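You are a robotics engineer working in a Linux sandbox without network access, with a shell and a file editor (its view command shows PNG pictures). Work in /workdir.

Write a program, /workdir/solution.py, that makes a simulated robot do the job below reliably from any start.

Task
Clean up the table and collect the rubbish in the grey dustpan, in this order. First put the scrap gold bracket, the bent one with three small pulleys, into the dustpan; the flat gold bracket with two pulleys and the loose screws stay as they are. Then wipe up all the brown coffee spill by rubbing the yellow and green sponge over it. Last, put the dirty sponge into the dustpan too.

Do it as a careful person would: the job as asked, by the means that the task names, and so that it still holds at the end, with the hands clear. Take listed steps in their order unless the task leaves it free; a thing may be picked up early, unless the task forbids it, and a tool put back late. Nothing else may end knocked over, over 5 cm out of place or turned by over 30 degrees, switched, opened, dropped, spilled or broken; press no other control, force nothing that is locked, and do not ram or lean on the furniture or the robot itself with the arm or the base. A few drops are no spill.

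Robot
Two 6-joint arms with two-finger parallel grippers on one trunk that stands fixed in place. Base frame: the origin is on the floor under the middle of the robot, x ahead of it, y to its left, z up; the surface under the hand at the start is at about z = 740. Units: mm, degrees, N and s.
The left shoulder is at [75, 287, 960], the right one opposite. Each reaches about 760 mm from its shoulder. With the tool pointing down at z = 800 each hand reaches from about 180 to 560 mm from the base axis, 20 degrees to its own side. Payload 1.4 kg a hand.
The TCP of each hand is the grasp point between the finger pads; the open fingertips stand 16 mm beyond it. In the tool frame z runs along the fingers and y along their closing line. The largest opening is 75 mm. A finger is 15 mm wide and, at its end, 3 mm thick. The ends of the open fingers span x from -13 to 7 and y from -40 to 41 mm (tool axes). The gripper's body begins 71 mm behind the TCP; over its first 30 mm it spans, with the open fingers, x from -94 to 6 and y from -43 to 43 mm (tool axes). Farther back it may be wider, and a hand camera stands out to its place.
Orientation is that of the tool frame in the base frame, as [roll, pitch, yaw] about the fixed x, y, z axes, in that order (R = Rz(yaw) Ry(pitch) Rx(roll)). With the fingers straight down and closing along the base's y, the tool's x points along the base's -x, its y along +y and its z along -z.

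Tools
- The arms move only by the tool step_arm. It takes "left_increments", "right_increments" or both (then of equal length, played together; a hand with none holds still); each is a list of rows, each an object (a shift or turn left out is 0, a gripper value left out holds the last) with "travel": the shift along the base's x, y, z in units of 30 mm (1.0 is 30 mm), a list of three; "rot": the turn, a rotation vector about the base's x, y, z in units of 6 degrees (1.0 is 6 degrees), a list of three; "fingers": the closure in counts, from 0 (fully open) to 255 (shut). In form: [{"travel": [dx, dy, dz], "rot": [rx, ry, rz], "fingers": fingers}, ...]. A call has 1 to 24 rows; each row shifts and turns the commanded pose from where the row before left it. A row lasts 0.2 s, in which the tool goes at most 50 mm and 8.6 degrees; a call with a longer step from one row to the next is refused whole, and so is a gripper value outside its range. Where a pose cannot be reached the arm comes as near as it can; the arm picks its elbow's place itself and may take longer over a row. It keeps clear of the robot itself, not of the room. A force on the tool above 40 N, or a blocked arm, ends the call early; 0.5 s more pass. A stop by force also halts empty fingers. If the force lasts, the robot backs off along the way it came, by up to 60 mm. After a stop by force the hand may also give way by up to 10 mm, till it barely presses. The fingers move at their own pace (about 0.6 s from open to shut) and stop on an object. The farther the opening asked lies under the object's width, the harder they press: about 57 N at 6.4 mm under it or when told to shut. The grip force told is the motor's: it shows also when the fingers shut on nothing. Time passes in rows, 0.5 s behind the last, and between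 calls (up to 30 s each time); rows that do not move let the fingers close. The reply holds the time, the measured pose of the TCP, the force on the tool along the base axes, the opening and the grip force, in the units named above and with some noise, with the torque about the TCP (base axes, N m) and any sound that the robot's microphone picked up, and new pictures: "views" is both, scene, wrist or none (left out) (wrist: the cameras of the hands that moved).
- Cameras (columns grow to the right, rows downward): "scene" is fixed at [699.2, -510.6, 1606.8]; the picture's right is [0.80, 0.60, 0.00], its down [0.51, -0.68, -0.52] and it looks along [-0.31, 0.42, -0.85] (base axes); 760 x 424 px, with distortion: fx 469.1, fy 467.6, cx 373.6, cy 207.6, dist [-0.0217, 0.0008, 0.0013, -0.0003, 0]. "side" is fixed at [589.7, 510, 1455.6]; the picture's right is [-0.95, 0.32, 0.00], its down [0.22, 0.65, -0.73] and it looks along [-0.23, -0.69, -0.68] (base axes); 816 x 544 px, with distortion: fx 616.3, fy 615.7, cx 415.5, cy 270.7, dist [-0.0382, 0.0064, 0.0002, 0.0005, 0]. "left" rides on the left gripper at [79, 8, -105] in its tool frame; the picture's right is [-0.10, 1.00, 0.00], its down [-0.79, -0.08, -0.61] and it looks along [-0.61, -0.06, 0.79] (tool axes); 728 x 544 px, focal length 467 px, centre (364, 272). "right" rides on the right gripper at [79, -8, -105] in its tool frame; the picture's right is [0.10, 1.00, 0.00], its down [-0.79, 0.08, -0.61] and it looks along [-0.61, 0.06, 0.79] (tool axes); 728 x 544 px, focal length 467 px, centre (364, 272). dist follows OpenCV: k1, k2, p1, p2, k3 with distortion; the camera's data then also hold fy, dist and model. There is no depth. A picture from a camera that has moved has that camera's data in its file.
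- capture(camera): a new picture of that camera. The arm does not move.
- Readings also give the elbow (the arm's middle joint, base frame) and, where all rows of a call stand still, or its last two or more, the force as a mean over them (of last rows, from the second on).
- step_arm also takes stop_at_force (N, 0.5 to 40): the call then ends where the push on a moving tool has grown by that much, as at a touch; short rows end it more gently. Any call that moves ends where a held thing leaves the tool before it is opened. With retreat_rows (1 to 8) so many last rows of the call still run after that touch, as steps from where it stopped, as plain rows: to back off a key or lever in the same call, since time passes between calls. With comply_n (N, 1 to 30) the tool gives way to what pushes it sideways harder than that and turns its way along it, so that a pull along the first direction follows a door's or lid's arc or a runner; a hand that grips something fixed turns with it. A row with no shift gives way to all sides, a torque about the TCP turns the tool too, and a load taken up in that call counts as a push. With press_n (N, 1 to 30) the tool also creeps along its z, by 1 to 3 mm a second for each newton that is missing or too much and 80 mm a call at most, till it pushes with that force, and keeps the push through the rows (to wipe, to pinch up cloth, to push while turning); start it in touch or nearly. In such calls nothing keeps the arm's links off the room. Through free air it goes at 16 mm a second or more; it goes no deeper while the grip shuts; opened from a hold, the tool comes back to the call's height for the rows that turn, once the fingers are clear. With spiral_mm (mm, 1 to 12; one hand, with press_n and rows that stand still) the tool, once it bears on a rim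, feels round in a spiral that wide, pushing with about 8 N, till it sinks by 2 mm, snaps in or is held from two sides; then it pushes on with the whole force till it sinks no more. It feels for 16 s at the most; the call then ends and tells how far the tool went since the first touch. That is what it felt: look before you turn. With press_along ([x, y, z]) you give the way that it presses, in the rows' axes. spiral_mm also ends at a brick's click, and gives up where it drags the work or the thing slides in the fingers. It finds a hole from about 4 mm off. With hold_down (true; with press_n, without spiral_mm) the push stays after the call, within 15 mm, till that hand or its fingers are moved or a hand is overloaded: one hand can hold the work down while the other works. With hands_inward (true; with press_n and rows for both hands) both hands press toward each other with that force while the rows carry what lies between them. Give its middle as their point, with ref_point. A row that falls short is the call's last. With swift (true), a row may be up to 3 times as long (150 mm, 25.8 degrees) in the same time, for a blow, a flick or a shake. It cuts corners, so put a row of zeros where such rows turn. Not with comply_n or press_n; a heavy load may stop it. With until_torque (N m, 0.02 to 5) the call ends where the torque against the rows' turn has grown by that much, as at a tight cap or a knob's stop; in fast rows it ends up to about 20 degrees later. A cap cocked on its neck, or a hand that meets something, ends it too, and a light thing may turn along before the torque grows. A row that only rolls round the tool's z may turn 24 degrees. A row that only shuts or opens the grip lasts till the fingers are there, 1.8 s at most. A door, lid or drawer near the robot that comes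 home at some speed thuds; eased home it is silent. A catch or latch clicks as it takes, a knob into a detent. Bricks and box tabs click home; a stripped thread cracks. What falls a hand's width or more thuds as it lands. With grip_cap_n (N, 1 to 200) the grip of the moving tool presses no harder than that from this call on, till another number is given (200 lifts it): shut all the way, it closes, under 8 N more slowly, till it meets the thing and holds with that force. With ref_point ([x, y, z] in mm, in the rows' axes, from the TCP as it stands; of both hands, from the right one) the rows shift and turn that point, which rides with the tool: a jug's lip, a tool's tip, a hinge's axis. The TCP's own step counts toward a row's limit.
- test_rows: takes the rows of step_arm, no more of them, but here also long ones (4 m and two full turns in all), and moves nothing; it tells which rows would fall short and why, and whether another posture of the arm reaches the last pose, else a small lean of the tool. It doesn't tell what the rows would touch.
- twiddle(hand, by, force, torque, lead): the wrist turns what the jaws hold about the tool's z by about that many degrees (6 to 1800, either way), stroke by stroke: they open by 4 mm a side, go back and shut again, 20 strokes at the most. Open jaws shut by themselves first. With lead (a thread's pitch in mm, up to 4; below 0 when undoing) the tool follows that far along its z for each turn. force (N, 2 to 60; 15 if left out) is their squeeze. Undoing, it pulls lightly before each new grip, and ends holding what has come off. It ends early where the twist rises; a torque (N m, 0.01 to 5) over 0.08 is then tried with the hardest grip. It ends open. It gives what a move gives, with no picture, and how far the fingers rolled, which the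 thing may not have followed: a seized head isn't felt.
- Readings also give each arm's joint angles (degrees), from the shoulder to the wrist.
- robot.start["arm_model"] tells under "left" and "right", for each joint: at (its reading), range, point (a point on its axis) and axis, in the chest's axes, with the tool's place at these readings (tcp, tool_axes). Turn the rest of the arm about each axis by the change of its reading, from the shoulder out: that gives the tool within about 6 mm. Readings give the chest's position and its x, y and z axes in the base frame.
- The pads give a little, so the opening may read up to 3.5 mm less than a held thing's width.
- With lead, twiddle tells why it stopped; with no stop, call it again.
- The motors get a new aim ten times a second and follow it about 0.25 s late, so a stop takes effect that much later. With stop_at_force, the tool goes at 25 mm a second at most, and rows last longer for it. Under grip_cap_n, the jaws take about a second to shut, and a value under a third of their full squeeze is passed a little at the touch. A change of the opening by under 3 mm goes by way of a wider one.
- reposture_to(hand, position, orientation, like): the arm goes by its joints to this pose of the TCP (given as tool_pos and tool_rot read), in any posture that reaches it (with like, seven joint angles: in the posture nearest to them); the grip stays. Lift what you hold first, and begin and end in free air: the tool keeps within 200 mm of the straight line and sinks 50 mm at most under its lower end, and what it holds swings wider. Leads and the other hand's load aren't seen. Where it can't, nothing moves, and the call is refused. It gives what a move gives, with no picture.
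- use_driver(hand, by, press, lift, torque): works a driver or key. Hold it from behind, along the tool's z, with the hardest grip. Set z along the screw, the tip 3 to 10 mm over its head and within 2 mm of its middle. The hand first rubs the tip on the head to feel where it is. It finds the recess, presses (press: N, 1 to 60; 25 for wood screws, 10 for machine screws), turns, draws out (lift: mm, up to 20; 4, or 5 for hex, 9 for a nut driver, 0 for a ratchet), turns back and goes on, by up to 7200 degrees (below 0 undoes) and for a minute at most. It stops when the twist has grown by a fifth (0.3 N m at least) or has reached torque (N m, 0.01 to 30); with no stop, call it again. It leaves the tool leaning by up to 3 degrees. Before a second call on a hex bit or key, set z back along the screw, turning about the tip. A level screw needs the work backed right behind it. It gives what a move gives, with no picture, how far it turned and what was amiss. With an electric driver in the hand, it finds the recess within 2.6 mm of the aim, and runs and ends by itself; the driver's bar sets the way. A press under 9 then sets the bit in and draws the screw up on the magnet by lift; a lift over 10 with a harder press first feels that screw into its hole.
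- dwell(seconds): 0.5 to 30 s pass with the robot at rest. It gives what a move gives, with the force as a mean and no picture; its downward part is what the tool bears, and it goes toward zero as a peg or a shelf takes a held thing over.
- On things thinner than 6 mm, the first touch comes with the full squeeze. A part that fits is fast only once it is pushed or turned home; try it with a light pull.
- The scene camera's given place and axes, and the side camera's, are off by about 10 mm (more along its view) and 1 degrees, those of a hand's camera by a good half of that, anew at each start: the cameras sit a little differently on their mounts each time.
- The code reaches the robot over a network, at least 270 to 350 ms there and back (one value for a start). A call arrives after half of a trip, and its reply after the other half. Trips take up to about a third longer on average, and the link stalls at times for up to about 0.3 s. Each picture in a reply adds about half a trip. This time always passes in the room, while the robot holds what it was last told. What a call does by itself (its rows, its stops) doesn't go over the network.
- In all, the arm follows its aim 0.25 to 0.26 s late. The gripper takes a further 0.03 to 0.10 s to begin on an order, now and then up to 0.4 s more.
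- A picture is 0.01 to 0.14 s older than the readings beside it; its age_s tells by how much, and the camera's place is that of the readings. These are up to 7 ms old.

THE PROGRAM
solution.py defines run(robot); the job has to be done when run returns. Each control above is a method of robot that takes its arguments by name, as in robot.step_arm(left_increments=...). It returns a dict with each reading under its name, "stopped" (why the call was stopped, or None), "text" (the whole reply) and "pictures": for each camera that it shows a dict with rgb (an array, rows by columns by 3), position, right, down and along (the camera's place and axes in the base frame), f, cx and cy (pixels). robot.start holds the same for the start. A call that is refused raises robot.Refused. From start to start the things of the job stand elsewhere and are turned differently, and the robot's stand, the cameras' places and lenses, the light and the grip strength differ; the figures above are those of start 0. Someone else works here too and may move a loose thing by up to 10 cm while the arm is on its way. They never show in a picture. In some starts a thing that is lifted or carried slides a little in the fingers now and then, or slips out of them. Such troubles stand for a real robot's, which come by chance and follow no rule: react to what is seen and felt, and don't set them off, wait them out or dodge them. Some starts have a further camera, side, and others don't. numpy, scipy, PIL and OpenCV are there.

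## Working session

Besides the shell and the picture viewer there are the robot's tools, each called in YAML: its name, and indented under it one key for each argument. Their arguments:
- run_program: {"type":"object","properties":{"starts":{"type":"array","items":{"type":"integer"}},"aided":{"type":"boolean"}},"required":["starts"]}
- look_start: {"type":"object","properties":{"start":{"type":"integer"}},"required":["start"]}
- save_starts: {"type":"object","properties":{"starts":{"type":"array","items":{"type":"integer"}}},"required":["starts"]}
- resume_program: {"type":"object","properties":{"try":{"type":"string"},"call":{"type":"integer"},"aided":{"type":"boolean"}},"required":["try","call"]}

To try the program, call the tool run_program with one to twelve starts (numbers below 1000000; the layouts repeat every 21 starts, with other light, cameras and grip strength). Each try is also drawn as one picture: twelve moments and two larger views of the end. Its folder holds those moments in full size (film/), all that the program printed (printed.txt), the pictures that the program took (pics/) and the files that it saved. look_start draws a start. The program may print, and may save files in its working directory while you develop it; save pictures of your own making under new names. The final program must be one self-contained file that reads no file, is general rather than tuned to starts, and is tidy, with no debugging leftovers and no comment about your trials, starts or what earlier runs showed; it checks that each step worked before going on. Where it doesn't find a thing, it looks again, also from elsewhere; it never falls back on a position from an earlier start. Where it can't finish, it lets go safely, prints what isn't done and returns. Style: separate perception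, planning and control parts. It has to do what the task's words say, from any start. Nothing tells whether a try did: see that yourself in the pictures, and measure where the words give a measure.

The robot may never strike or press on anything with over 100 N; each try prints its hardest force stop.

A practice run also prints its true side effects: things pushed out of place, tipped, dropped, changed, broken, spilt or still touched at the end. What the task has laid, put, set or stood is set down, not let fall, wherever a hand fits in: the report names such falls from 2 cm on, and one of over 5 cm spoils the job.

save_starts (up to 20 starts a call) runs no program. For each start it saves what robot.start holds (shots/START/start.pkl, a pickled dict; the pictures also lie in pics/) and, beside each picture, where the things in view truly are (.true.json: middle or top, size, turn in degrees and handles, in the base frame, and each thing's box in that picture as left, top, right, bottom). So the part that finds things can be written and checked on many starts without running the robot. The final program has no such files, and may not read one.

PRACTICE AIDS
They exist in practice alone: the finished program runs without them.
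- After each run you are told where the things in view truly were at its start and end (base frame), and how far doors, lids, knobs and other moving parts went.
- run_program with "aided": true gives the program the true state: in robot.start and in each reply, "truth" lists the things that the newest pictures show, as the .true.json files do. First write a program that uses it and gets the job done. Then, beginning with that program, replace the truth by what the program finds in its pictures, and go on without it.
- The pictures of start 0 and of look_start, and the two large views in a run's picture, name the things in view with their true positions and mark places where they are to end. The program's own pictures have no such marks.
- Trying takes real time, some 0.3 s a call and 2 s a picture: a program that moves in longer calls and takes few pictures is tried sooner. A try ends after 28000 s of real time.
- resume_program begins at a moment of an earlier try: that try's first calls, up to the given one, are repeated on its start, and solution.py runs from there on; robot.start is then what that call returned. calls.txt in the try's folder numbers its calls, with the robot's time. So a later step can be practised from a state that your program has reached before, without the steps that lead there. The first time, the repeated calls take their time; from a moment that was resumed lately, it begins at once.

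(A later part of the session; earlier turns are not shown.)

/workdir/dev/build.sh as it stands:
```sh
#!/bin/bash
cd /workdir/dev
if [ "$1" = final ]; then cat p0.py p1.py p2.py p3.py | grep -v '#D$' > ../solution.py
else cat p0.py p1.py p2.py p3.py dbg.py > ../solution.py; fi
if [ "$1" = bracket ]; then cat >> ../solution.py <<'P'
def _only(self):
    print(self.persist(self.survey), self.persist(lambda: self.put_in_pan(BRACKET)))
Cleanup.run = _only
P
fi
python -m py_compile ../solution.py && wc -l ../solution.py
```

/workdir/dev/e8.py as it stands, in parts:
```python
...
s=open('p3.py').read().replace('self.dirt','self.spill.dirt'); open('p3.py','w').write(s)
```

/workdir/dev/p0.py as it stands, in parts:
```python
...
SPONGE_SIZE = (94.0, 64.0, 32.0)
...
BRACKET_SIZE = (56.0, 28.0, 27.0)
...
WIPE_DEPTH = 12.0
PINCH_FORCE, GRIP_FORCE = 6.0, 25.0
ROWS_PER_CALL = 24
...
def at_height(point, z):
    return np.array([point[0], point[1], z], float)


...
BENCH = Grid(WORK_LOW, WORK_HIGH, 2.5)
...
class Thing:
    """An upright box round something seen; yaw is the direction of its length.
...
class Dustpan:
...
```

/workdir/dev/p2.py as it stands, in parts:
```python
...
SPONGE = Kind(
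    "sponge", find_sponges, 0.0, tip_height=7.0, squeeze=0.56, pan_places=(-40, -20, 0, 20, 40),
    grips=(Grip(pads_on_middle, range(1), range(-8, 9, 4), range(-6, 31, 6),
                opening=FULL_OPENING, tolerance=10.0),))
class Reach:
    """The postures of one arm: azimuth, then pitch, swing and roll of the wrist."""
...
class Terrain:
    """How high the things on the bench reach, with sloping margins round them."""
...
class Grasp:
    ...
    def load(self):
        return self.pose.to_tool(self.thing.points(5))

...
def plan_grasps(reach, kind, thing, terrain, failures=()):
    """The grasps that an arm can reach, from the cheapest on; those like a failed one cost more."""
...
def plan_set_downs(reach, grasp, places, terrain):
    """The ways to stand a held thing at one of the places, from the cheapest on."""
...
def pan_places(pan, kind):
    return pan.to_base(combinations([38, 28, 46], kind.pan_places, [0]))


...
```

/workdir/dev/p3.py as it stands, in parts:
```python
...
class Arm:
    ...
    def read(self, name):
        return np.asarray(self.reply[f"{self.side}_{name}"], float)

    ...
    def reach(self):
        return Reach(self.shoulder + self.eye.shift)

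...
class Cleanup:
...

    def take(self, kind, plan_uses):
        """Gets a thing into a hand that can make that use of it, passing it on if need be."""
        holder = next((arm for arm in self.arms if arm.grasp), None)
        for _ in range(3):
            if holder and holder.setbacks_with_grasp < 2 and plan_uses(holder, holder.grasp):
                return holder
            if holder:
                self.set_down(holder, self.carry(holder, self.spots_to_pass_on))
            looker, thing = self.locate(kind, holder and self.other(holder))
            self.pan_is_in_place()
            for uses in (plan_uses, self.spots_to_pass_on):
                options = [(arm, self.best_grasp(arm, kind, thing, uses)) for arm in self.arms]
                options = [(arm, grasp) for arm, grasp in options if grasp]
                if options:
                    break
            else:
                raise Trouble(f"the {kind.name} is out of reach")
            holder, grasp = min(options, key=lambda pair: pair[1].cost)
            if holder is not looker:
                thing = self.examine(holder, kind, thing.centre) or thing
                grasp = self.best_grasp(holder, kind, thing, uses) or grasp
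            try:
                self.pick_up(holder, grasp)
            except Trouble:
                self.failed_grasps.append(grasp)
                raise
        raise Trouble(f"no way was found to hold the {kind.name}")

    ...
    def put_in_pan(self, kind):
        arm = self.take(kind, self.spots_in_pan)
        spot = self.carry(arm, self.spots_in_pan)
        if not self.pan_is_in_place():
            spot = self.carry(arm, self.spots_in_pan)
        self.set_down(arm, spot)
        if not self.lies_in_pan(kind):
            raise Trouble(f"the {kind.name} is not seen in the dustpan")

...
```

View /workdir/dev/pics/a.png

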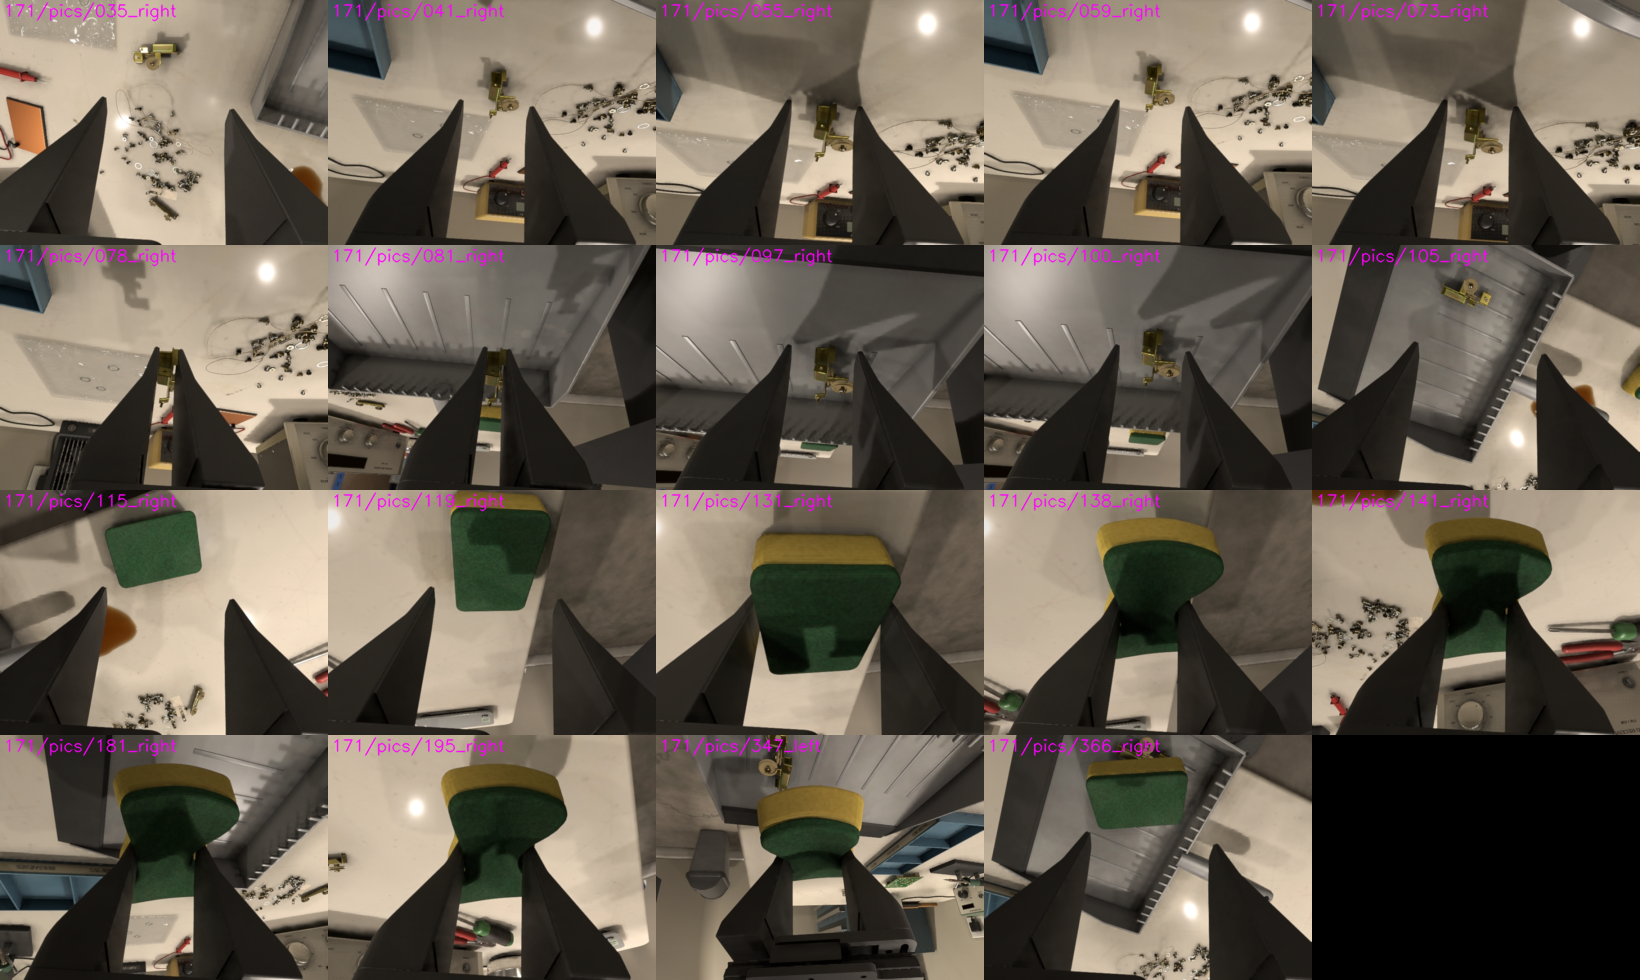

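```bash
cd /workdir/dev; cat > t8.py <<'E'
import sys,pickle,glob,numpy as np
sys.path.insert(0,'/workdir'); from solution import *
st=pickle.load(open(sorted(glob.glob('/workdir/shots/*/start.pkl'))[0],'rb'))
R={h:Reach(at_height(st['arm_model'][h]['point'][0],st['arm_model'][h]['point'][1][2])+st['chest position']) for h in('left','right')}
for name,pan,b,by in (('171',(387,-185,-93),(304,-223),-91),('175',(385,-150,-92),(434,-200),83),('145',(384,-182,-93),(438,-223),75),('174',(395,-282,-90),(341,-322),-92),('163',(445,-232,-90),(491,-267),-67),('162',(373,-339,98),(414,-290),173)):
    P=Dustpan(np.array([*pan[:2],740.]),pan[2]); B=Thing(np.array([*b,757.]),by,BRACKET_SIZE); T=Terrain(P,np.zeros(BENCH.shape,bool),[B])
    S=Thing(np.array([352.,96,756]),-52,SPONGE_SIZE)
    for h in R:
        c=[s[0].cost for g in plan_grasps(R[h],SPONGE,S,T)[:40] for s in [plan_set_downs(R[h],g,pan_places(P,SPONGE),T)] if s]
        print(name,h,len(c),np.round(np.percentile(c,[0,25,50,75,100])) if c else '')
E
python t8.py; rm -rf /workdir/__pycache__
```

```text
171 left 10 [ 48.  67.  78. 113. 130.]
171 right 40 [1. 1. 1. 2. 2.]
175 left 25 [ 11.  21.  43.  76. 127.]
175 right 40 [7. 7. 8. 8. 8.]
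145 left 10 [ 16.  35.  47.  89. 117.]
145 right 40 [7. 7. 7. 8. 9.]
174 left 0 
174 right 40 [7. 7. 7. 7. 8.]
163 left 0 
163 right 40 [13. 13. 13. 14. 14.]
162 left 0 
162 right 40 [10. 11. 11. 12. 13.]
```

```bash
cd /workdir/dev; python - <<'E'
def sub(f, a, b):
    s = open(f).read(); assert s.count(a) == 1, (f, a, s.count(a)); open(f, 'w').write(s.replace(a, b))
sub('p0.py', 'PINCH_FORCE, GRIP_FORCE', '# A place in the dustpan that costs more is cramped or barely within reach.\nCRAMPED_COST = 20.0\nPINCH_FORCE, GRIP_FORCE')
sub('p3.py', '''    def take(self, kind, plan_uses):
        """Gets a thing into a hand that can make that use of it, passing it on if need be."""
        holder = next((arm for arm in self.arms if arm.grasp), None)
        for _ in range(3):
            if holder and holder.setbacks_with_grasp < 2 and plan_uses(holder, holder.grasp):
                return holder
            if holder:
''', '''    def take(self, kind, plan_uses, cost_limit=np.inf):
        """Gets a thing into a hand that can make that use of it, passing it on if need be.

        A hand that holds it already keeps it only for a use that costs less than the limit.
        """
        holder = next((arm for arm in self.arms if arm.grasp), None)
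        for limit in (cost_limit, np.inf, np.inf):
            if holder:
                useful = any(use.cost < limit for use in plan_uses(holder, holder.grasp))
                if useful and holder.setbacks_with_grasp < 2:
                    return holder
''')
sub('p3.py', 'arm = self.take(kind, self.spots_in_pan)', 'arm = self.take(kind, self.spots_in_pan, CRAMPED_COST)')
E
./build.sh final; mkdir -p bak/v080; cp p?.py dbg.py bak/v080; cp ../solution.py bak/v080/final.py; awk 'length>100' ../solution.py; diff bak/v078/final.py ../solution.py | grep -c '^[<>]'; grep -n -A18 "def take" ../solution.py | tail -14; timeout 550 python mock.py 0 0:movePan 0:slipS 2>&1 | tail -8 | cut -c1-200
```

```text
1806 ../solution.py
18
1657-        holder = next((arm for arm in self.arms if arm.grasp), None)
1658-        for limit in (cost_limit, np.inf, np.inf):
1659-            if holder:
1660-                useful = any(use.cost < limit for use in plan_uses(holder, holder.grasp))
1661-                if useful and holder.setbacks_with_grasp < 2:
1662-                    return holder
1663-                self.set_down(holder, self.carry(holder, self.spots_to_pass_on))
1664-            looker, thing = self.locate(kind, holder and self.other(holder))
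1665-            self.pan_is_in_place()
1666-            for uses in (plan_uses, self.spots_to_pass_on):
1667-                options = [(arm, self.best_grasp(arm, kind, thing, uses)) for arm in self.arms]
1668-                options = [(arm, grasp) for arm, grasp in options if grasp]
1669-                if options:
1670-                    break
Done: the bracket and the sponge lie in the dustpan and the coffee is wiped up.
  calls 212 dirt 0 {'B': ([49., 53.]), 'S': ([ 46., -40.])} fall {'B': 5, 'S': 5} panhits 0 swing 0 unused set() 30s
== 0:movePan
Done: the bracket and the sponge lie in the dustpan and the coffee is wiped up.
  calls 215 dirt 0 {'B': ([48., 53.]), 'S': ([ 45., -41.])} fall {'B': 5, 'S': 5} panhits 0 swing 0 unused set() 30s
== 0:slipS
Done: the bracket and the sponge lie in the dustpan and the coffee is wiped up.
  calls 238 dirt 0 {'B': ([49., 53.]), 'S': ([ 46., -40.])} fall {'B': 5, 'S': 5} panhits 0 swing 0 unused set() 38s
```

run_program:
  starts: [187,188,189,190,191,192,193,194,195,196,197,198]

```text
start 187: the program ran to its end; ended at 354 s after 221 calls; force stops 0; side effects: none; picture: runs/080_start187/film.png
truly, at the start (base frame, mm): three pulley bracket middle [602.0, -179.0, 753.0], turned 77.0 degrees; dustpan middle [395.0, -232.0, 772.0], turned -90.0 degrees; sponge middle [346.0, 137.0, 756.0]; dial cord pulley middle [570.0, 122.0, 749.0], turned to -0.0 degrees (shut 0.0, open 360.0); two pulley bracket middle [580.0, 110.0, 746.0], turned -90.0 degrees; dial pointer carriage middle [588.0, 79.0, 747.0], turned -86.0 degrees; dial cord pulley middle [600.0, 101.0, 749.0], turned to -0.0 degrees (shut 0.0, open 360.0); 12.8 mm crowned washer middle [611.0, 48.0, 740.0], turned -73.0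 degrees; pulled tuning knob middle [580.0, -600.0, 749.0], turned -90.0 degrees; snapped dial cord middle [597.0, -46.0, 751.0]; sorting tray middle [578.0, -335.0, 750.0], turned -90.0 degrees; pulled tone knob middle [565.0, -655.0, 749.0], turned -10.0 degrees; 12.8 mm crowned washer middle [614.0, -4.0, 740.0], turned -56.0 degrees; dial cord spring middle [614.0, -27.0, 742.0], turned -19.0 degrees
truly, at the end (base frame, mm): three pulley bracket middle [445.0, -267.0, 757.0], turned 90.0 degrees; dustpan middle [395.0, -232.0, 772.0], turned -90.0 degrees; sponge middle [359.0, -265.0, 760.0]; dial cord pulley middle [453.0, -270.0, 760.0], turned to 68.4 degrees (shut 0.0, open 360.0); dial cord pulley middle [443.0, -289.0, 748.0], turned to -1.1 degrees (shut 0.0, open 360.0); cross screwdriver middle [555.0, 360.0, 755.0], turned -82.0 degrees; sorting tray middle [578.0, -335.0, 750.0], turned -90.0 degrees; parts scale tare button middle [364.0, 645.0, 759.0], slid to -0.0 (shut 0.0, open 2.0); pliers middle [622.0, 403.0, 748.0], turned 105.0 degrees; dial cord pulley middle [570.0, 122.0, 749.0], turned to -0.0 degrees (shut 0.0, open 360.0); two pulley bracket middle [580.0, 110.0, 746.0], turned -90.0 degrees; receiver band knob middle [688.0, 346.0, 790.0], turned to 0.0 degrees (shut 0.0, open 120.0)
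truly, parts that move: dial cord pulley turns from 0 (shut) to 360 (open) degrees: -0 at the start, -0 to -0 on the way, -0 at the end; dial cord pulley turns from 0 (shut) to 360 (open) degrees: -0 at the start, -0 to -0 on the way, -0 at the end; dial cord pulley turns from 0 (shut) to 360 (open) degrees: 0 at the start, 0 to 0 on the way, 0 at the end; dial cord pulley turns from 0 (shut) to 360 (open) degrees: -0 at the start, -0 to -0 on the way, -0 at the end; dial cord pulley turns from 0 (shut) to 360 (open) degrees: -0 at the start, -0 to -0 on the way, -0 at the end; parts scale tare button slides from 0 (shut) to 2 (open) mm: -0 at the start, -0 to -0 on the way, -0 at the end; receiver band knob turns from 0 (shut) to 120 (open) degrees: 0 at the start, 0 to 0 on the way, 0 at the end; dial cord pulley turns from 0 (shut) to 360 (open) degrees: -0 at the start, -0 to -0 on the way, -0 at the end
Done: the bracket and the sponge lie in the dustpan and the coffee is wiped up.

start 188: the program ran to its end; ended at 365 s after 222 calls; force stops 0; side effects: none; picture: runs/080_start188/film.png
truly, at the start (base frame, mm): three pulley bracket middle [660.0, -177.0, 753.0], turned 29.0 degrees; dustpan middle [426.0, -257.0, 772.0], turned -83.0 degrees; sponge middle [484.0, 272.0, 756.0]; dial cord pulley middle [620.0, 122.0, 749.0], turned to -0.0 degrees (shut 0.0, open 360.0); 13 mm flat washer middle [623.0, 29.0, 740.0], turned -39.0 degrees; two pulley bracket middle [629.0, 110.0, 746.0], turned -90.0 degrees; dial pointer carriage middle [638.0, 79.0, 747.0], turned -86.0 degrees
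truly, at the end (base frame, mm): three pulley bracket middle [377.0, -300.0, 757.0], turned -65.0 degrees; dustpan middle [426.0, -257.0, 772.0], turned -83.0 degrees; sponge middle [452.0, -292.0, 760.0]; dial cord pulley middle [368.0, -300.0, 760.0], turned to 4.1 degrees (shut 0.0, open 360.0); dial cord pulley middle [376.0, -294.0, 751.0], turned to 0.3 degrees (shut 0.0, open 360.0); dial cord pulley middle [369.0, -279.0, 748.0], turned to 0.1 degrees (shut 0.0, open 360.0); cross screwdriver middle [605.0, 360.0, 755.0], turned -82.0 degrees; parts scale tare button middle [414.0, 645.0, 759.0], slid to -0.0 (shut 0.0, open 2.0); sorting tray middle [628.0, -335.0, 750.0], turned -90.0 degrees
truly, parts that move: dial cord pulley turns from 0 (shut) to 360 (open) degrees: -0 at the start, -0 to 4.1 on the way, 4.1 at the end; dial cord pulley turns from 0 (shut) to 360 (open) degrees: -0 at the start, -0 to -0 on the way, -0 at the end; dial cord pulley turns from 0 (shut) to 360 (open) degrees: 0 at the start, 0 to 0 on the way, 0 at the end; dial cord pulley turns from 0 (shut) to 360 (open) degrees: -0 at the start, -0 to -0 on the way, -0 at the end; dial cord pulley turns from 0 (shut) to 360 (open) degrees: -0 at the start, -0 to -0 on the way, -0 at the end; parts scale tare button slides from 0 (shut) to 2 (open) mm: -0 at the start, -0 to -0 on the way, -0 at the end; dial cord pulley turns from 0 (shut) to 360 (open) degrees: -0 at the start, -0 to -0 on the way, -0 at the end; dial cord pulley turns from 0 (shut) to 360 (open) degrees: 5.8 at the start, 3.2 to 5.8 on the way, 3.2 at the end
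Done: the bracket and the sponge lie in the dustpan and the coffee is wiped up.

start 189: the program ran to its end; ended at 351 s after 203 calls; force stops 0; side effects: none; picture: runs/080_start189/film.png
truly, at the start (base frame, mm): three pulley bracket middle [679.0, -134.0, 753.0], turned -74.0 degrees; dustpan middle [445.0, -232.0, 772.0], turned -90.0 degrees; sponge middle [451.0, 140.0, 756.0]; 7 mm pan head screw middle [592.0, 27.0, 742.0], turned -39.0 degrees; 7 mm pan head screw middle [599.0, 53.0, 742.0], turned 179.0 degrees; 7 mm pan head screw middle [598.0, 28.0, 742.0], turned -36.0 degrees; 8 mm pan head screw middle [606.0, 53.0, 746.0], turned 52.0 degrees; 12.2 mm crowned washer middle [607.0, 52.0, 743.0], turned -19.0 degrees; 7 mm pan head screw middle [604.0, 37.0, 742.0], turned 114.0 degrees; dial cord pulley middle [620.0, 122.0, 749.0], turned to -0.0 degrees (shut 0.0, open 360.0); 6 mm pan head screw middle [617.0, 31.0, 742.0], turned 79.0 degrees; 5 mm pan head screw middle [622.0, 68.0, 742.0], turned 88.0 degrees; 6 mm pan head screw middle [623.0, 62.0, 742.0], turned 42.0 degrees; 13 mm flat washer middle [623.0, 29.0, 740.0], turned -39.0 degrees; two pulley bracket middle [629.0, 110.0, 746.0], turned -90.0 degrees
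truly, at the end (base frame, mm): three pulley bracket middle [499.0, -277.0, 757.0], turned -34.0 degrees; dustpan middle [444.0, -233.0, 772.0], turned -90.0 degrees; sponge middle [419.0, -276.0, 760.0]; dial cord pulley middle [492.0, -282.0, 760.0], turned to 0.5 degrees (shut 0.0, open 360.0); dial cord pulley middle [482.0, -264.0, 748.0], turned to -3.4 degrees (shut 0.0, open 360.0); dial cord pulley middle [495.0, -273.0, 751.0], turned to 1.6 degrees (shut 0.0, open 360.0); cross screwdriver middle [605.0, 360.0, 755.0], turned -82.0 degrees; parts scale tare button middle [414.0, 645.0, 759.0], slid to -0.0 (shut 0.0, open 2.0); sorting tray middle [628.0, -335.0, 750.0], turned -90.0 degrees
truly, parts that move: dial cord pulley turns from 0 (shut) to 360 (open) degrees: -0 at the start, -0 to -0 on the way, -0 at the end; dial cord pulley turns from 0 (shut) to 360 (open) degrees: -0 at the start, -0 to -0 on the way, -0 at the end; dial cord pulley turns from 0 (shut) to 360 (open) degrees: -0 at the start, -0 to -0 on the way, -0 at the end; parts scale tare button slides from 0 (shut) to 2 (open) mm: -0 at the start, -0 to -0 on the way, -0 at the end; dial cord pulley turns from 0 (shut) to 360 (open) degrees: -0 at the start, -0 to -0 on the way, -0 at the end; dial cord pulley turns from 0 (shut) to 360 (open) degrees: -0 at the start, -0 to -0 on the way, -0 at the end; dial cord pulley turns from 0 (shut) to 360 (open) degrees: 0 at the start, 0 to 0 on the way, 0 at the end; dial cord pulley turns from 0 (shut) to 360 (open) degrees: 0.2 at the start, 0.2 to 0.2 on the way, 0.2 at the end
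Done: the bracket and the sponge lie in the dustpan and the coffee is wiped up.

start 190: the program ran to its end; ended at 320 s after 202 calls; force stops 0; side effects: none; picture: runs/080_start190/film.png
truly, at the start (base frame, mm): three pulley bracket middle [673.0, -182.0, 753.0], turned 127.0 degrees; dustpan middle [424.0, -361.0, 772.0], turned 92.0 degrees; sponge middle [360.0, 229.0, 756.0]; dial cord pulley middle [620.0, 122.0, 749.0], turned to -0.0 degrees (shut 0.0, open 360.0); two pulley bracket middle [629.0, 110.0, 746.0], turned -90.0 degrees
truly, at the end (base frame, mm): three pulley bracket middle [484.0, -321.0, 757.0], turned 86.0 degrees; dustpan middle [427.0, -361.0, 772.0], turned 92.0 degrees; sponge middle [383.0, -317.0, 760.0]; dial cord pulley middle [492.0, -325.0, 760.0], turned to -0.4 degrees (shut 0.0, open 360.0); dial cord pulley middle [481.0, -342.0, 748.0], turned to 0.4 degrees (shut 0.0, open 360.0); cross screwdriver middle [605.0, 360.0, 755.0], turned -82.0 degrees; sorting tray middle [628.0, -335.0, 750.0], turned -90.0 degrees
truly, parts that move: dial cord pulley turns from 0 (shut) to 360 (open) degrees: -0 at the start, -0 to -0 on the way, -0 at the end; dial cord pulley turns from 0 (shut) to 360 (open) degrees: -0 at the start, -0 to -0 on the way, -0 at the end; dial cord pulley turns from 0 (shut) to 360 (open) degrees: -0 at the start, -0 to -0 on the way, -0 at the end; dial cord pulley turns from 0 (shut) to 360 (open) degrees: -0 at the start, -0 to -0 on the way, -0 at the end; dial cord pulley turns from 0 (shut) to 360 (open) degrees: 0 at the start, 0 to 0 on the way, 0 at the end; dial cord pulley turns from 0 (shut) to 360 (open) degrees: -0 at the start, -0 to -0 on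 the way, -0 at the end; dial cord pulley turns from 0 (shut) to 360 (open) degrees: -0.1 at the start, -0.1 to -0.1 on the way, -0.1 at the end; dial cord pulley turns from 0 (shut) to 360 (open) degrees: 0.5 at the start, 0.5 to 0.5 on the way, 0.5 at the end
Done: the bracket and the sponge lie in the dustpan and the coffee is wiped up.

start 191: the program ran to its end; ended at 343 s after 203 calls; force stops 0; side effects: none; picture: runs/080_start191/film.png
truly, at the start (base frame, mm): three pulley bracket middle [571.0, -28.0, 753.0], turned -148.0 degrees; dustpan middle [421.0, -310.0, 772.0], turned -91.0 degrees; sponge middle [461.0, 239.0, 756.0]; dial cord pulley middle [569.0, -19.0, 756.0], turned to -0.0 degrees (shut 0.0, open 360.0); dial cord pulley middle [590.0, -18.0, 744.0], turned to 0.0 degrees (shut 0.0, open 360.0); snapped dial cord middle [647.0, -46.0, 751.0]; 13 mm flat washer middle [623.0, 29.0, 740.0], turned -39.0 degrees; dial cord spring middle [664.0, -27.0, 742.0], turned -19.0 degrees
truly, at the end (base frame, mm): three pulley bracket middle [354.0, -355.0, 757.0], turned 123.0 degrees; dustpan middle [421.0, -310.0, 772.0], turned -91.0 degrees; sponge middle [439.0, -354.0, 760.0]; dial cord pulley middle [363.0, -353.0, 760.0], turned to -5.8 degrees (shut 0.0, open 360.0); dial cord pulley middle [356.0, -360.0, 751.0], turned to -0.1 degrees (shut 0.0, open 360.0); dial cord pulley middle [364.0, -374.0, 748.0], turned to -0.0 degrees (shut 0.0, open 360.0); cross screwdriver middle [605.0, 360.0, 755.0], turned -82.0 degrees; parts scale tare button middle [414.0, 645.0, 759.0], slid to -0.0 (shut 0.0, open 2.0); sorting tray middle [628.0, -335.0, 750.0], turned -90.0 degrees
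truly, parts that move: dial cord pulley turns from 0 (shut) to 360 (open) degrees: -0 at the start, -0 to -0 on the way, -0 at the end; dial cord pulley turns from 0 (shut) to 360 (open) degrees: 0 at the start, 0 to 0 on the way, 0 at the end; dial cord pulley turns from 0 (shut) to 360 (open) degrees: -0 at the start, -0 to -0 on the way, -0 at the end; dial cord pulley turns from 0 (shut) to 360 (open) degrees: -0 at the start, -0 to -0 on the way, -0 at the end; dial cord pulley turns from 0 (shut) to 360 (open) degrees: -0 at the start, -0 to -0 on the way, -0 at the end; parts scale tare button slides from 0 (shut) to 2 (open) mm: -0 at the start, -0 to -0 on the way, -0 at the end; dial cord pulley turns from 0 (shut) to 360 (open) degrees: -0 at the start, -0 to -0 on the way, -0 at the end; dial cord pulley turns from 0 (shut) to 360 (open) degrees: -0.7 at the start, -1.8 to -0.7 on the way, -1.8 at the end
Done: the bracket and the sponge lie in the dustpan and the coffee is wiped up.

start 192: the program ran to its end; ended at 300 s after 182 calls; force stops 0; side effects: none; picture: runs/080_start192/film.png
truly, at the start (base frame, mm): three pulley bracket middle [626.0, -179.0, 753.0], turned -153.0 degrees; dustpan middle [395.0, -282.0, 772.0], turned -90.0 degrees; sponge middle [328.0, 75.0, 756.0]; dial cord pulley middle [570.0, 72.0, 749.0], turned to -0.0 degrees (shut 0.0, open 360.0); two pulley bracket middle [580.0, 60.0, 746.0], turned -90.0 degrees; snapped dial cord middle [597.0, -96.0, 751.0]; dial pointer carriage middle [588.0, 29.0, 747.0], turned -86.0 degrees; dial cord pulley middle [625.0, -170.0, 756.0], turned to -0.0 degrees (shut 0.0, open 360.0); dial cord pulley middle [599.0, 51.0, 749.0], turned to -0.0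 degrees (shut 0.0, open 360.0); dial cord spring middle [614.0, -77.0, 742.0], turned -19.0 degrees; 12.8 mm crowned washer middle [611.0, -2.0, 740.0], turned -73.0 degrees; 12.8 mm crowned washer middle [614.0, -54.0, 740.0], turned -56.0 degrees; sorting tray middle [578.0, -385.0, 750.0], turned -90.0 degrees; snapped dial cord middle [650.0, -98.0, 748.0]
truly, at the end (base frame, mm): three pulley bracket middle [451.0, -323.0, 757.0], turned 143.0 degrees; dustpan middle [396.0, -282.0, 772.0], turned -90.0 degrees; sponge middle [361.0, -329.0, 760.0]; dial cord pulley middle [459.0, -319.0, 760.0], turned to -0.8 degrees (shut 0.0, open 360.0); dial cord pulley middle [467.0, -338.0, 748.0], turned to 0.8 degrees (shut 0.0, open 360.0); parts scale tare button middle [364.0, 595.0, 759.0], slid to -0.0 (shut 0.0, open 2.0); cross screwdriver middle [555.0, 310.0, 755.0], turned -82.0 degrees; sorting tray middle [578.0, -385.0, 750.0], turned -90.0 degrees; pliers middle [622.0, 353.0, 748.0], turned 105.0 degrees; receiver power button middle [652.0, 405.0, 790.0], slid to -0.0 (shut 0.0, open 2.0); parts scale middle [450.0, 650.0, 749.0], turned -90.0 degrees; 6 mm pan head screw middle [596.0, -109.0, 742.0], turned -158.0 degrees; snapped dial cord middle [597.0, -96.0, 751.0]; 5 mm pan head screw middle [586.0, -87.0, 742.0], turned -81.0 degrees; receiver band knob middle [688.0, 296.0, 790.0], turned to 0.0 degrees (shut 0.0, open 120.0); 6 mm pan head screw middle [589.0, -82.0, 742.0], turned -65.0 degrees
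truly, parts that move: dial cord pulley turns from 0 (shut) to 360 (open) degrees: -0 at the start, -0 to -0 on the way, -0 at the end; dial cord pulley turns from 0 (shut) to 360 (open) degrees: -0 at the start, -0 to -0 on the way, -0 at the end; dial cord pulley turns from 0 (shut) to 360 (open) degrees: -0 at the start, -0 to -0 on the way, -0 at the end; dial cord pulley turns from 0 (shut) to 360 (open) degrees: -0 at the start, -0 to -0 on the way, -0 at the end; parts scale tare button slides from 0 (shut) to 2 (open) mm: -0 at the start, -0 to -0 on the way, -0 at the end; receiver power button slides from 0 (shut) to 2 (open) mm: -0 at the start, -0 to -0 on the way, -0 at the end; dial cord pulley turns from 0 (shut) to 360 (open) degrees: -0 at the start, -0 to -0 on the way, -0 at the end; receiver band knob turns from 0 (shut) to 120 (open) degrees: 0 at the start, 0 to 0 on the way, 0 at the end
Done: the bracket and the sponge lie in the dustpan and the coffee is wiped up.

start 193: the program ran to its end; ended at 319 s after 199 calls; force stops 0; side effects: none; picture: runs/080_start193/film.png
truly, at the start (base frame, mm): three pulley bracket middle [671.0, -167.0, 753.0], turned 95.0 degrees; dustpan middle [425.0, -386.0, 772.0], turned 91.0 degrees; sponge middle [406.0, 97.0, 756.0]; snapped dial cord middle [647.0, -96.0, 751.0]; sorting tray middle [628.0, -385.0, 750.0], turned -90.0 degrees; dial cord pulley middle [671.0, -189.0, 744.0], turned to 0.0 degrees (shut 0.0, open 360.0); dial cord pulley middle [680.0, -169.0, 756.0], turned to -0.0 degrees (shut 0.0, open 360.0); dial cord pulley middle [620.0, 72.0, 749.0], turned to -0.0 degrees (shut 0.0, open 360.0); 13 mm flat washer middle [623.0, -21.0, 740.0], turned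 -39.0 degrees; dial cord spring middle [664.0, -77.0, 742.0], turned -19.0 degrees; two pulley bracket middle [630.0, 60.0, 746.0], turned -90.0 degrees
truly, at the end (base frame, mm): three pulley bracket middle [493.0, -335.0, 757.0], turned 93.0 degrees; dustpan middle [427.0, -385.0, 772.0], turned 91.0 degrees; sponge middle [411.0, -337.0, 760.0]; dial cord pulley middle [501.0, -337.0, 760.0], turned to -0.4 degrees (shut 0.0, open 360.0); dial cord pulley middle [492.0, -356.0, 748.0], turned to -1.0 degrees (shut 0.0, open 360.0); parts scale tare button middle [414.0, 595.0, 759.0], slid to -0.0 (shut 0.0, open 2.0); cross screwdriver middle [605.0, 310.0, 755.0], turned -82.0 degrees; sorting tray middle [628.0, -385.0, 750.0], turned -90.0 degrees; parts scale middle [500.0, 650.0, 749.0], turned -90.0 degrees
truly, parts that move: dial cord pulley turns from 0 (shut) to 360 (open) degrees: 0 at the start, 0 to 0 on the way, 0 at the end; dial cord pulley turns from 0 (shut) to 360 (open) degrees: -0 at the start, -0 to -0 on the way, -0 at the end; dial cord pulley turns from 0 (shut) to 360 (open) degrees: -0 at the start, -0 to -0 on the way, -0 at the end; dial cord pulley turns from 0 (shut) to 360 (open) degrees: -0 at the start, -0 to -0 on the way, -0 at the end; dial cord pulley turns from 0 (shut) to 360 (open) degrees: -0 at the start, -0 to -0 on the way, -0 at the end; parts scale tare button slides from 0 (shut) to 2 (open) mm: -0 at the start, -0 to -0 on the way, -0 at the end; dial cord pulley turns from 0 (shut) to 360 (open) degrees: -0 at the start, -0 to -0 on the way, -0 at the end; dial cord pulley turns from 0 (shut) to 360 (open) degrees: -0.5 at the start, -0.5 to -0.5 on the way, -0.5 at the end
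Done: the bracket and the sponge lie in the dustpan and the coffee is wiped up.

start 194: the program ran to its end; ended at 283 s after 167 calls; force stops 0; side effects: none; picture: runs/080_start194/film.png
truly, at the start (base frame, mm): three pulley bracket middle [639.0, -215.0, 753.0], turned 104.0 degrees; dustpan middle [395.0, -282.0, 772.0], turned -90.0 degrees; sponge middle [344.0, 88.0, 756.0]; 8 mm pan head screw middle [556.0, 3.0, 746.0], turned 52.0 degrees; dial cord pulley middle [570.0, 72.0, 749.0], turned to -0.0 degrees (shut 0.0, open 360.0); sorting tray middle [578.0, -385.0, 750.0], turned -90.0 degrees; snapped dial cord middle [597.0, -96.0, 751.0]; two pulley bracket middle [580.0, 60.0, 746.0], turned -90.0 degrees; dial pointer carriage middle [588.0, 29.0, 747.0], turned -86.0 degrees; dial cord pulley middle [648.0, -216.0, 756.0], turned to -0.0 degrees (shut 0.0, open 360.0); dial cord pulley middle [643.0, -236.0, 744.0], turned to 0.0 degrees (shut 0.0, open 360.0); dial cord pulley middle [599.0, 51.0, 749.0], turned to -0.0 degrees (shut 0.0, open 360.0); dial cord spring middle [614.0, -77.0, 742.0], turned -19.0 degrees; 12.8 mm crowned washer middle [614.0, -54.0, 740.0], turned -56.0 degrees; 12.8 mm crowned washer middle [611.0, -2.0, 740.0], turned -73.0 degrees; snapped dial cord middle [650.0, -98.0, 748.0]
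truly, at the end (base frame, mm): three pulley bracket middle [328.0, -330.0, 757.0], turned -54.0 degrees; dustpan middle [396.0, -282.0, 772.0], turned -90.0 degrees; sponge middle [432.0, -323.0, 760.0]; dial cord pulley middle [320.0, -332.0, 760.0], turned to -0.6 degrees (shut 0.0, open 360.0); dial cord pulley middle [326.0, -325.0, 751.0], turned to 0.7 degrees (shut 0.0, open 360.0); dial cord pulley middle [317.0, -312.0, 748.0], turned to 0.6 degrees (shut 0.0, open 360.0); cross screwdriver middle [555.0, 310.0, 755.0], turned -82.0 degrees; sorting tray middle [578.0, -385.0, 750.0], turned -90.0 degrees; dial cord pulley middle [570.0, 72.0, 749.0], turned to -0.0 degrees (shut 0.0, open 360.0); 6 mm pan head screw middle [596.0, -109.0, 742.0], turned -158.0 degrees; snapped dial cord middle [597.0, -96.0, 751.0]; two pulley bracket middle [580.0, 60.0, 746.0], turned -90.0 degrees
truly, parts that move: dial cord pulley turns from 0 (shut) to 360 (open) degrees: -0 at the start, -0 to -0 on the way, -0 at the end; dial cord pulley turns from 0 (shut) to 360 (open) degrees: -0 at the start, -0 to -0 on the way, -0 at the end; dial cord pulley turns from 0 (shut) to 360 (open) degrees: 0 at the start, 0 to 0 on the way, 0 at the end; dial cord pulley turns from 0 (shut) to 360 (open) degrees: -0 at the start, -0 to -0 on the way, -0 at the end; dial cord pulley turns from 0 (shut) to 360 (open) degrees: -0 at the start, -0 to -0 on the way, -0 at the end; dial cord pulley turns from 0 (shut) to 360 (open) degrees: -0 at the start, -0 to -0 on the way, -0 at the end; dial cord pulley turns from 0 (shut) to 360 (open) degrees: -0.7 at the start, -0.7 to -0.7 on the way, -0.7 at the end; dial cord pulley turns from 0 (shut) to 360 (open) degrees: 0 at the start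, 0 to 0 on the way, 0 at the end
Done: the bracket and the sponge lie in the dustpan and the coffee is wiped up.

start 195: the program ran to its end; ended at 347 s after 210 calls; force stops 0; side effects: none; picture: runs/080_start195/film.png
truly, at the start (base frame, mm): three pulley bracket middle [610.0, -187.0, 753.0], turned 60.0 degrees; dustpan middle [395.0, -282.0, 772.0], turned -90.0 degrees; sponge middle [354.0, 248.0, 756.0]; dial cord pulley middle [570.0, 72.0, 749.0], turned to -0.0 degrees (shut 0.0, open 360.0); two pulley bracket middle [580.0, 60.0, 746.0], turned -90.0 degrees; dial pointer carriage middle [588.0, 29.0, 747.0], turned -86.0 degrees; dial cord pulley middle [599.0, 51.0, 749.0], turned to -0.0 degrees (shut 0.0, open 360.0); dial cord pulley middle [598.0, -205.0, 744.0], turned to 0.0 degrees (shut 0.0, open 360.0); snapped dial cord middle [597.0, -96.0, 751.0]; dial cord pulley middle [616.0, -194.0, 756.0], turned to -0.0 degrees (shut 0.0, open 360.0); 12.8 mm crowned washer middle [611.0, -2.0, 740.0], turned -73.0 degrees; 12.8 mm crowned washer middle [614.0, -54.0, 740.0], turned -56.0 degrees; dial cord spring middle [614.0, -77.0, 742.0], turned -19.0 degrees
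truly, at the end (base frame, mm): three pulley bracket middle [329.0, -319.0, 757.0], turned 47.0 degrees; dustpan middle [395.0, -282.0, 772.0], turned -90.0 degrees; sponge middle [435.0, -324.0, 760.0]; dial cord pulley middle [332.0, -327.0, 760.0], turned to 44.0 degrees (shut 0.0, open 360.0); dial cord pulley middle [324.0, -322.0, 751.0], turned to 0.0 degrees (shut 0.0, open 360.0); dial cord pulley middle [312.0, -334.0, 748.0], turned to -0.1 degrees (shut 0.0, open 360.0); cross screwdriver middle [555.0, 310.0, 755.0], turned -82.0 degrees; parts scale tare button middle [364.0, 595.0, 759.0], slid to -0.0 (shut 0.0, open 2.0); sorting tray middle [578.0, -385.0, 750.0], turned -90.0 degrees; pliers middle [622.0, 353.0, 748.0], turned 105.0 degrees; receiver power button middle [652.0, 405.0, 790.0], slid to -0.0 (shut 0.0, open 2.0); parts scale middle [450.0, 650.0, 749.0], turned -90.0 degrees; receiver band knob middle [688.0, 296.0, 790.0], turned to 0.0 degrees (shut 0.0, open 120.0); dial cord pulley middle [570.0, 72.0, 749.0], turned to -0.0 degrees (shut 0.0, open 360.0); snapped dial cord middle [597.0, -96.0, 751.0]; 5 mm pan head screw middle [586.0, -87.0, 742.0], turned -81.0 degrees
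truly, parts that move: dial cord pulley turns from 0 (shut) to 360 (open) degrees: -0 at the start, -0 to -0 on the way, -0 at the end; dial cord pulley turns from 0 (shut) to 360 (open) degrees: -0 at the start, -0 to -0 on the way, -0 at the end; dial cord pulley turns from 0 (shut) to 360 (open) degrees: 0 at the start, 0 to 0 on the way, 0 at the end; dial cord pulley turns from 0 (shut) to 360 (open) degrees: -0 at the start, -0 to -0 on the way, -0 at the end; dial cord pulley turns from 0 (shut) to 360 (open) degrees: -0 at the start, -0 to 44 on the way, 44 at the end; parts scale tare button slides from 0 (shut) to 2 (open) mm: -0 at the start, -0 to -0 on the way, -0 at the end; receiver power button slides from 0 (shut) to 2 (open) mm: -0 at the start, -0 to -0 on the way, -0 at the end; receiver band knob turns from 0 (shut) to 120 (open) degrees: 0 at the start, 0 to 0 on the way, 0 at the end
Done: the bracket and the sponge lie in the dustpan and the coffee is wiped up.

start 196: the program ran to its end; ended at 370 s after 222 calls; force stops 0; side effects: none; picture: runs/080_start196/film.png
truly, at the start (base frame, mm): three pulley bracket middle [573.0, -140.0, 753.0], turned 130.0 degrees; dustpan middle [395.0, -232.0, 772.0], turned -90.0 degrees; sponge middle [343.0, 256.0, 756.0]; dial cord pulley middle [570.0, 122.0, 749.0], turned to -0.0 degrees (shut 0.0, open 360.0); 13 mm flat washer middle [573.0, 29.0, 740.0], turned -39.0 degrees; two pulley bracket middle [580.0, 110.0, 746.0], turned -90.0 degrees; dial pointer carriage middle [588.0, 79.0, 747.0], turned -86.0 degrees; dial cord pulley middle [600.0, 101.0, 749.0], turned to -0.0 degrees (shut 0.0, open 360.0); pulled tuning knob middle [580.0, -600.0, 749.0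], turned -90.0 degrees; snapped dial cord middle [597.0, -46.0, 751.0]; 12.8 mm crowned washer middle [611.0, 48.0, 740.0], turned -73.0 degrees; sorting tray middle [578.0, -335.0, 750.0], turned -90.0 degrees; pulled tone knob middle [565.0, -655.0, 749.0], turned -10.0 degrees; 12.8 mm crowned washer middle [614.0, -4.0, 740.0], turned -56.0 degrees; dial cord spring middle [614.0, -27.0, 742.0], turned -19.0 degrees
truly, at the end (base frame, mm): three pulley bracket middle [425.0, -232.0, 757.0], turned -77.0 degrees; dustpan middle [387.0, -181.0, 772.0], turned -95.0 degrees; sponge middle [358.0, -226.0, 760.0]; dial cord pulley middle [417.0, -231.0, 760.0], turned to -0.4 degrees (shut 0.0, open 360.0); dial cord pulley middle [422.0, -211.0, 748.0], turned to 0.4 degrees (shut 0.0, open 360.0); cross screwdriver middle [555.0, 360.0, 755.0], turned -82.0 degrees; sorting tray middle [578.0, -335.0, 750.0], turned -90.0 degrees; parts scale tare button middle [364.0, 645.0, 759.0], slid to -0.0 (shut 0.0, open 2.0); pliers middle [622.0, 403.0, 748.0], turned 105.0 degrees; dial cord pulley middle [570.0, 122.0, 749.0], turned to -0.0 degrees (shut 0.0, open 360.0); receiver power button middle [652.0, 455.0, 790.0], slid to -0.0 (shut 0.0, open 2.0); two pulley bracket middle [580.0, 110.0, 746.0], turned -90.0 degrees; receiver band knob middle [688.0, 346.0, 790.0], turned to 0.0 degrees (shut 0.0, open 120.0); 5 mm pan head screw middle [554.0, 59.0, 742.0], turned -162.0 degrees; 7 mm pan head screw middle [549.0, 53.0, 742.0], turned 179.0 degrees; dial cord pulley middle [600.0, 101.0, 749.0], turned to -0.0 degrees (shut 0.0, open 360.0)
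truly, parts that move: dial cord pulley turns from 0 (shut) to 360 (open) degrees: -0 at the start, -0 to -0 on the way, -0 at the end; dial cord pulley turns from 0 (shut) to 360 (open) degrees: -0 at the start, -0 to -0 on the way, -0 at the end; dial cord pulley turns from 0 (shut) to 360 (open) degrees: -0 at the start, -0 to -0 on the way, -0 at the end; dial cord pulley turns from 0 (shut) to 360 (open) degrees: 0 at the start, 0 to 0 on the way, 0 at the end; dial cord pulley turns from 0 (shut) to 360 (open) degrees: -0 at the start, -0 to -0 on the way, -0 at the end; parts scale tare button slides from 0 (shut) to 2 (open) mm: -0 at the start, -0 to -0 on the way, -0 at the end; dial cord pulley turns from 0 (shut) to 360 (open) degrees: -0 at the start, -0 to -0 on the way, 0 at the end; receiver power button slides from 0 (shut) to 2 (open) mm: -0 at the start, -0 to -0 on the way, -0 at the end
Done: the bracket and the sponge lie in the dustpan and the coffee is wiped up.

start 197: the program did not end by itself; ended at 106 s after 58 calls; force stops 0; side effects: the physics blew up; pulley bracket corner is still touched; dust sponge was laid on the spill, not wiped over it; picture: runs/080_start197/film.png
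truly, at the start (base frame, mm): three pulley bracket middle [677.0, -112.0, 753.0], turned -44.0 degrees; dustpan middle [445.0, -232.0, 772.0], turned -90.0 degrees; sponge middle [432.0, 188.0, 756.0]; dial cord pulley middle [620.0, 122.0, 749.0], turned to -0.0 degrees (shut 0.0, open 360.0); 13 mm flat washer middle [623.0, 29.0, 740.0], turned -39.0 degrees; two pulley bracket middle [630.0, 110.0, 746.0], turned -90.0 degrees; dial pointer carriage middle [638.0, 79.0, 747.0], turned -86.0 degrees
truly, parts that move: dial cord pulley turns from 0 (shut) to 360 (open) degrees: -0 at the start, -0 to -0 on the way, -0 at the end; dial cord pulley turns from 0 (shut) to 360 (open) degrees: -0 at the start, -0 to -0 on the way, -0 at the end; dial cord pulley turns from 0 (shut) to 360 (open) degrees: -0 at the start, -0 to -0 on the way, -0 at the end; dial cord pulley turns from 0 (shut) to 360 (open) degrees: 1.7 at the start, 1.7 to 1.7 on the way, 1.7 at the end; dial cord pulley turns from 0 (shut) to 360 (open) degrees: 0 at the start, 0 to 0 on the way, 0 at the end; parts scale tare button slides from 0 (shut) to 2 (open) mm: -0 at the start, -0 to -0 on the way, -0 at the end; dial cord pulley turns from 0 (shut) to 360 (open) degrees: -0 at the start, -0 to -0 on the way, -0 at the end; dial cord pulley turns from 0 (shut) to 360 (open) degrees: -0.2 at the start, -0.2 to -0.2 on the way, -0.2 at the end

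start 198: the program ran to its end; ended at 346 s after 208 calls; force stops 0; side effects: none; picture: runs/080_start198/film.png
truly, at the start (base frame, mm): three pulley bracket middle [590.0, -138.0, 753.0], turned -112.0 degrees; dustpan middle [434.0, -361.0, 772.0], turned 89.0 degrees; sponge middle [504.0, 225.0, 756.0]; dial cord pulley middle [583.0, -132.0, 756.0], turned to -0.0 degrees (shut 0.0, open 360.0); dial cord pulley middle [600.0, -119.0, 744.0], turned to 0.0 degrees (shut 0.0, open 360.0); snapped dial cord middle [647.0, -96.0, 751.0]; sorting tray middle [628.0, -385.0, 750.0], turned -90.0 degrees; dial cord pulley middle [620.0, 72.0, 749.0], turned to -0.0 degrees (shut 0.0, open 360.0); dial cord spring middle [664.0, -77.0, 742.0], turned -19.0 degrees; two pulley bracket middle [630.0, 60.0, 746.0], turned -90.0 degrees
truly, at the end (base frame, mm): three pulley bracket middle [396.0, -342.0, 757.0], turned -161.0 degrees; dustpan middle [454.0, -389.0, 772.0], turned 90.0 degrees; sponge middle [503.0, -337.0, 760.0]; dial cord pulley middle [397.0, -334.0, 760.0], turned to 28.3 degrees (shut 0.0, open 360.0); dial cord pulley middle [402.0, -342.0, 751.0], turned to -0.2 degrees (shut 0.0, open 360.0); dial cord pulley middle [417.0, -337.0, 748.0], turned to 0.3 degrees (shut 0.0, open 360.0); parts scale tare button middle [414.0, 595.0, 759.0], slid to -0.0 (shut 0.0, open 2.0); cross screwdriver middle [605.0, 310.0, 755.0], turned -82.0 degrees; sorting tray middle [628.0, -385.0, 750.0], turned -90.0 degrees; parts scale middle [500.0, 650.0, 749.0], turned -90.0 degrees
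truly, parts that move: dial cord pulley turns from 0 (shut) to 360 (open) degrees: -0 at the start, -0 to -0 on the way, -0 at the end; dial cord pulley turns from 0 (shut) to 360 (open) degrees: 0 at the start, 0 to 0 on the way, 0 at the end; dial cord pulley turns from 0 (shut) to 360 (open) degrees: -0 at the start, -0 to -0 on the way, -0 at the end; dial cord pulley turns from 0 (shut) to 360 (open) degrees: -0 at the start, -0 to -0 on the way, -0 at the end; dial cord pulley turns from 0 (shut) to 360 (open) degrees: -0 at the start, -0 to -0 on the way, -0 at the end; parts scale tare button slides from 0 (shut) to 2 (open) mm: -0 at the start, -0 to -0 on the way, -0 at the end; dial cord pulley turns from 0 (shut) to 360 (open) degrees: -0 at the start, -0 to -0 on the way, -0 at the end; dial cord pulley turns from 0 (shut) to 360 (open) degrees: 11.8 at the start, 11.8 to 11.8 on the way, 11.8 at the end
Done: the bracket and the sponge lie in the dustpan and the coffee is wiped up.
```

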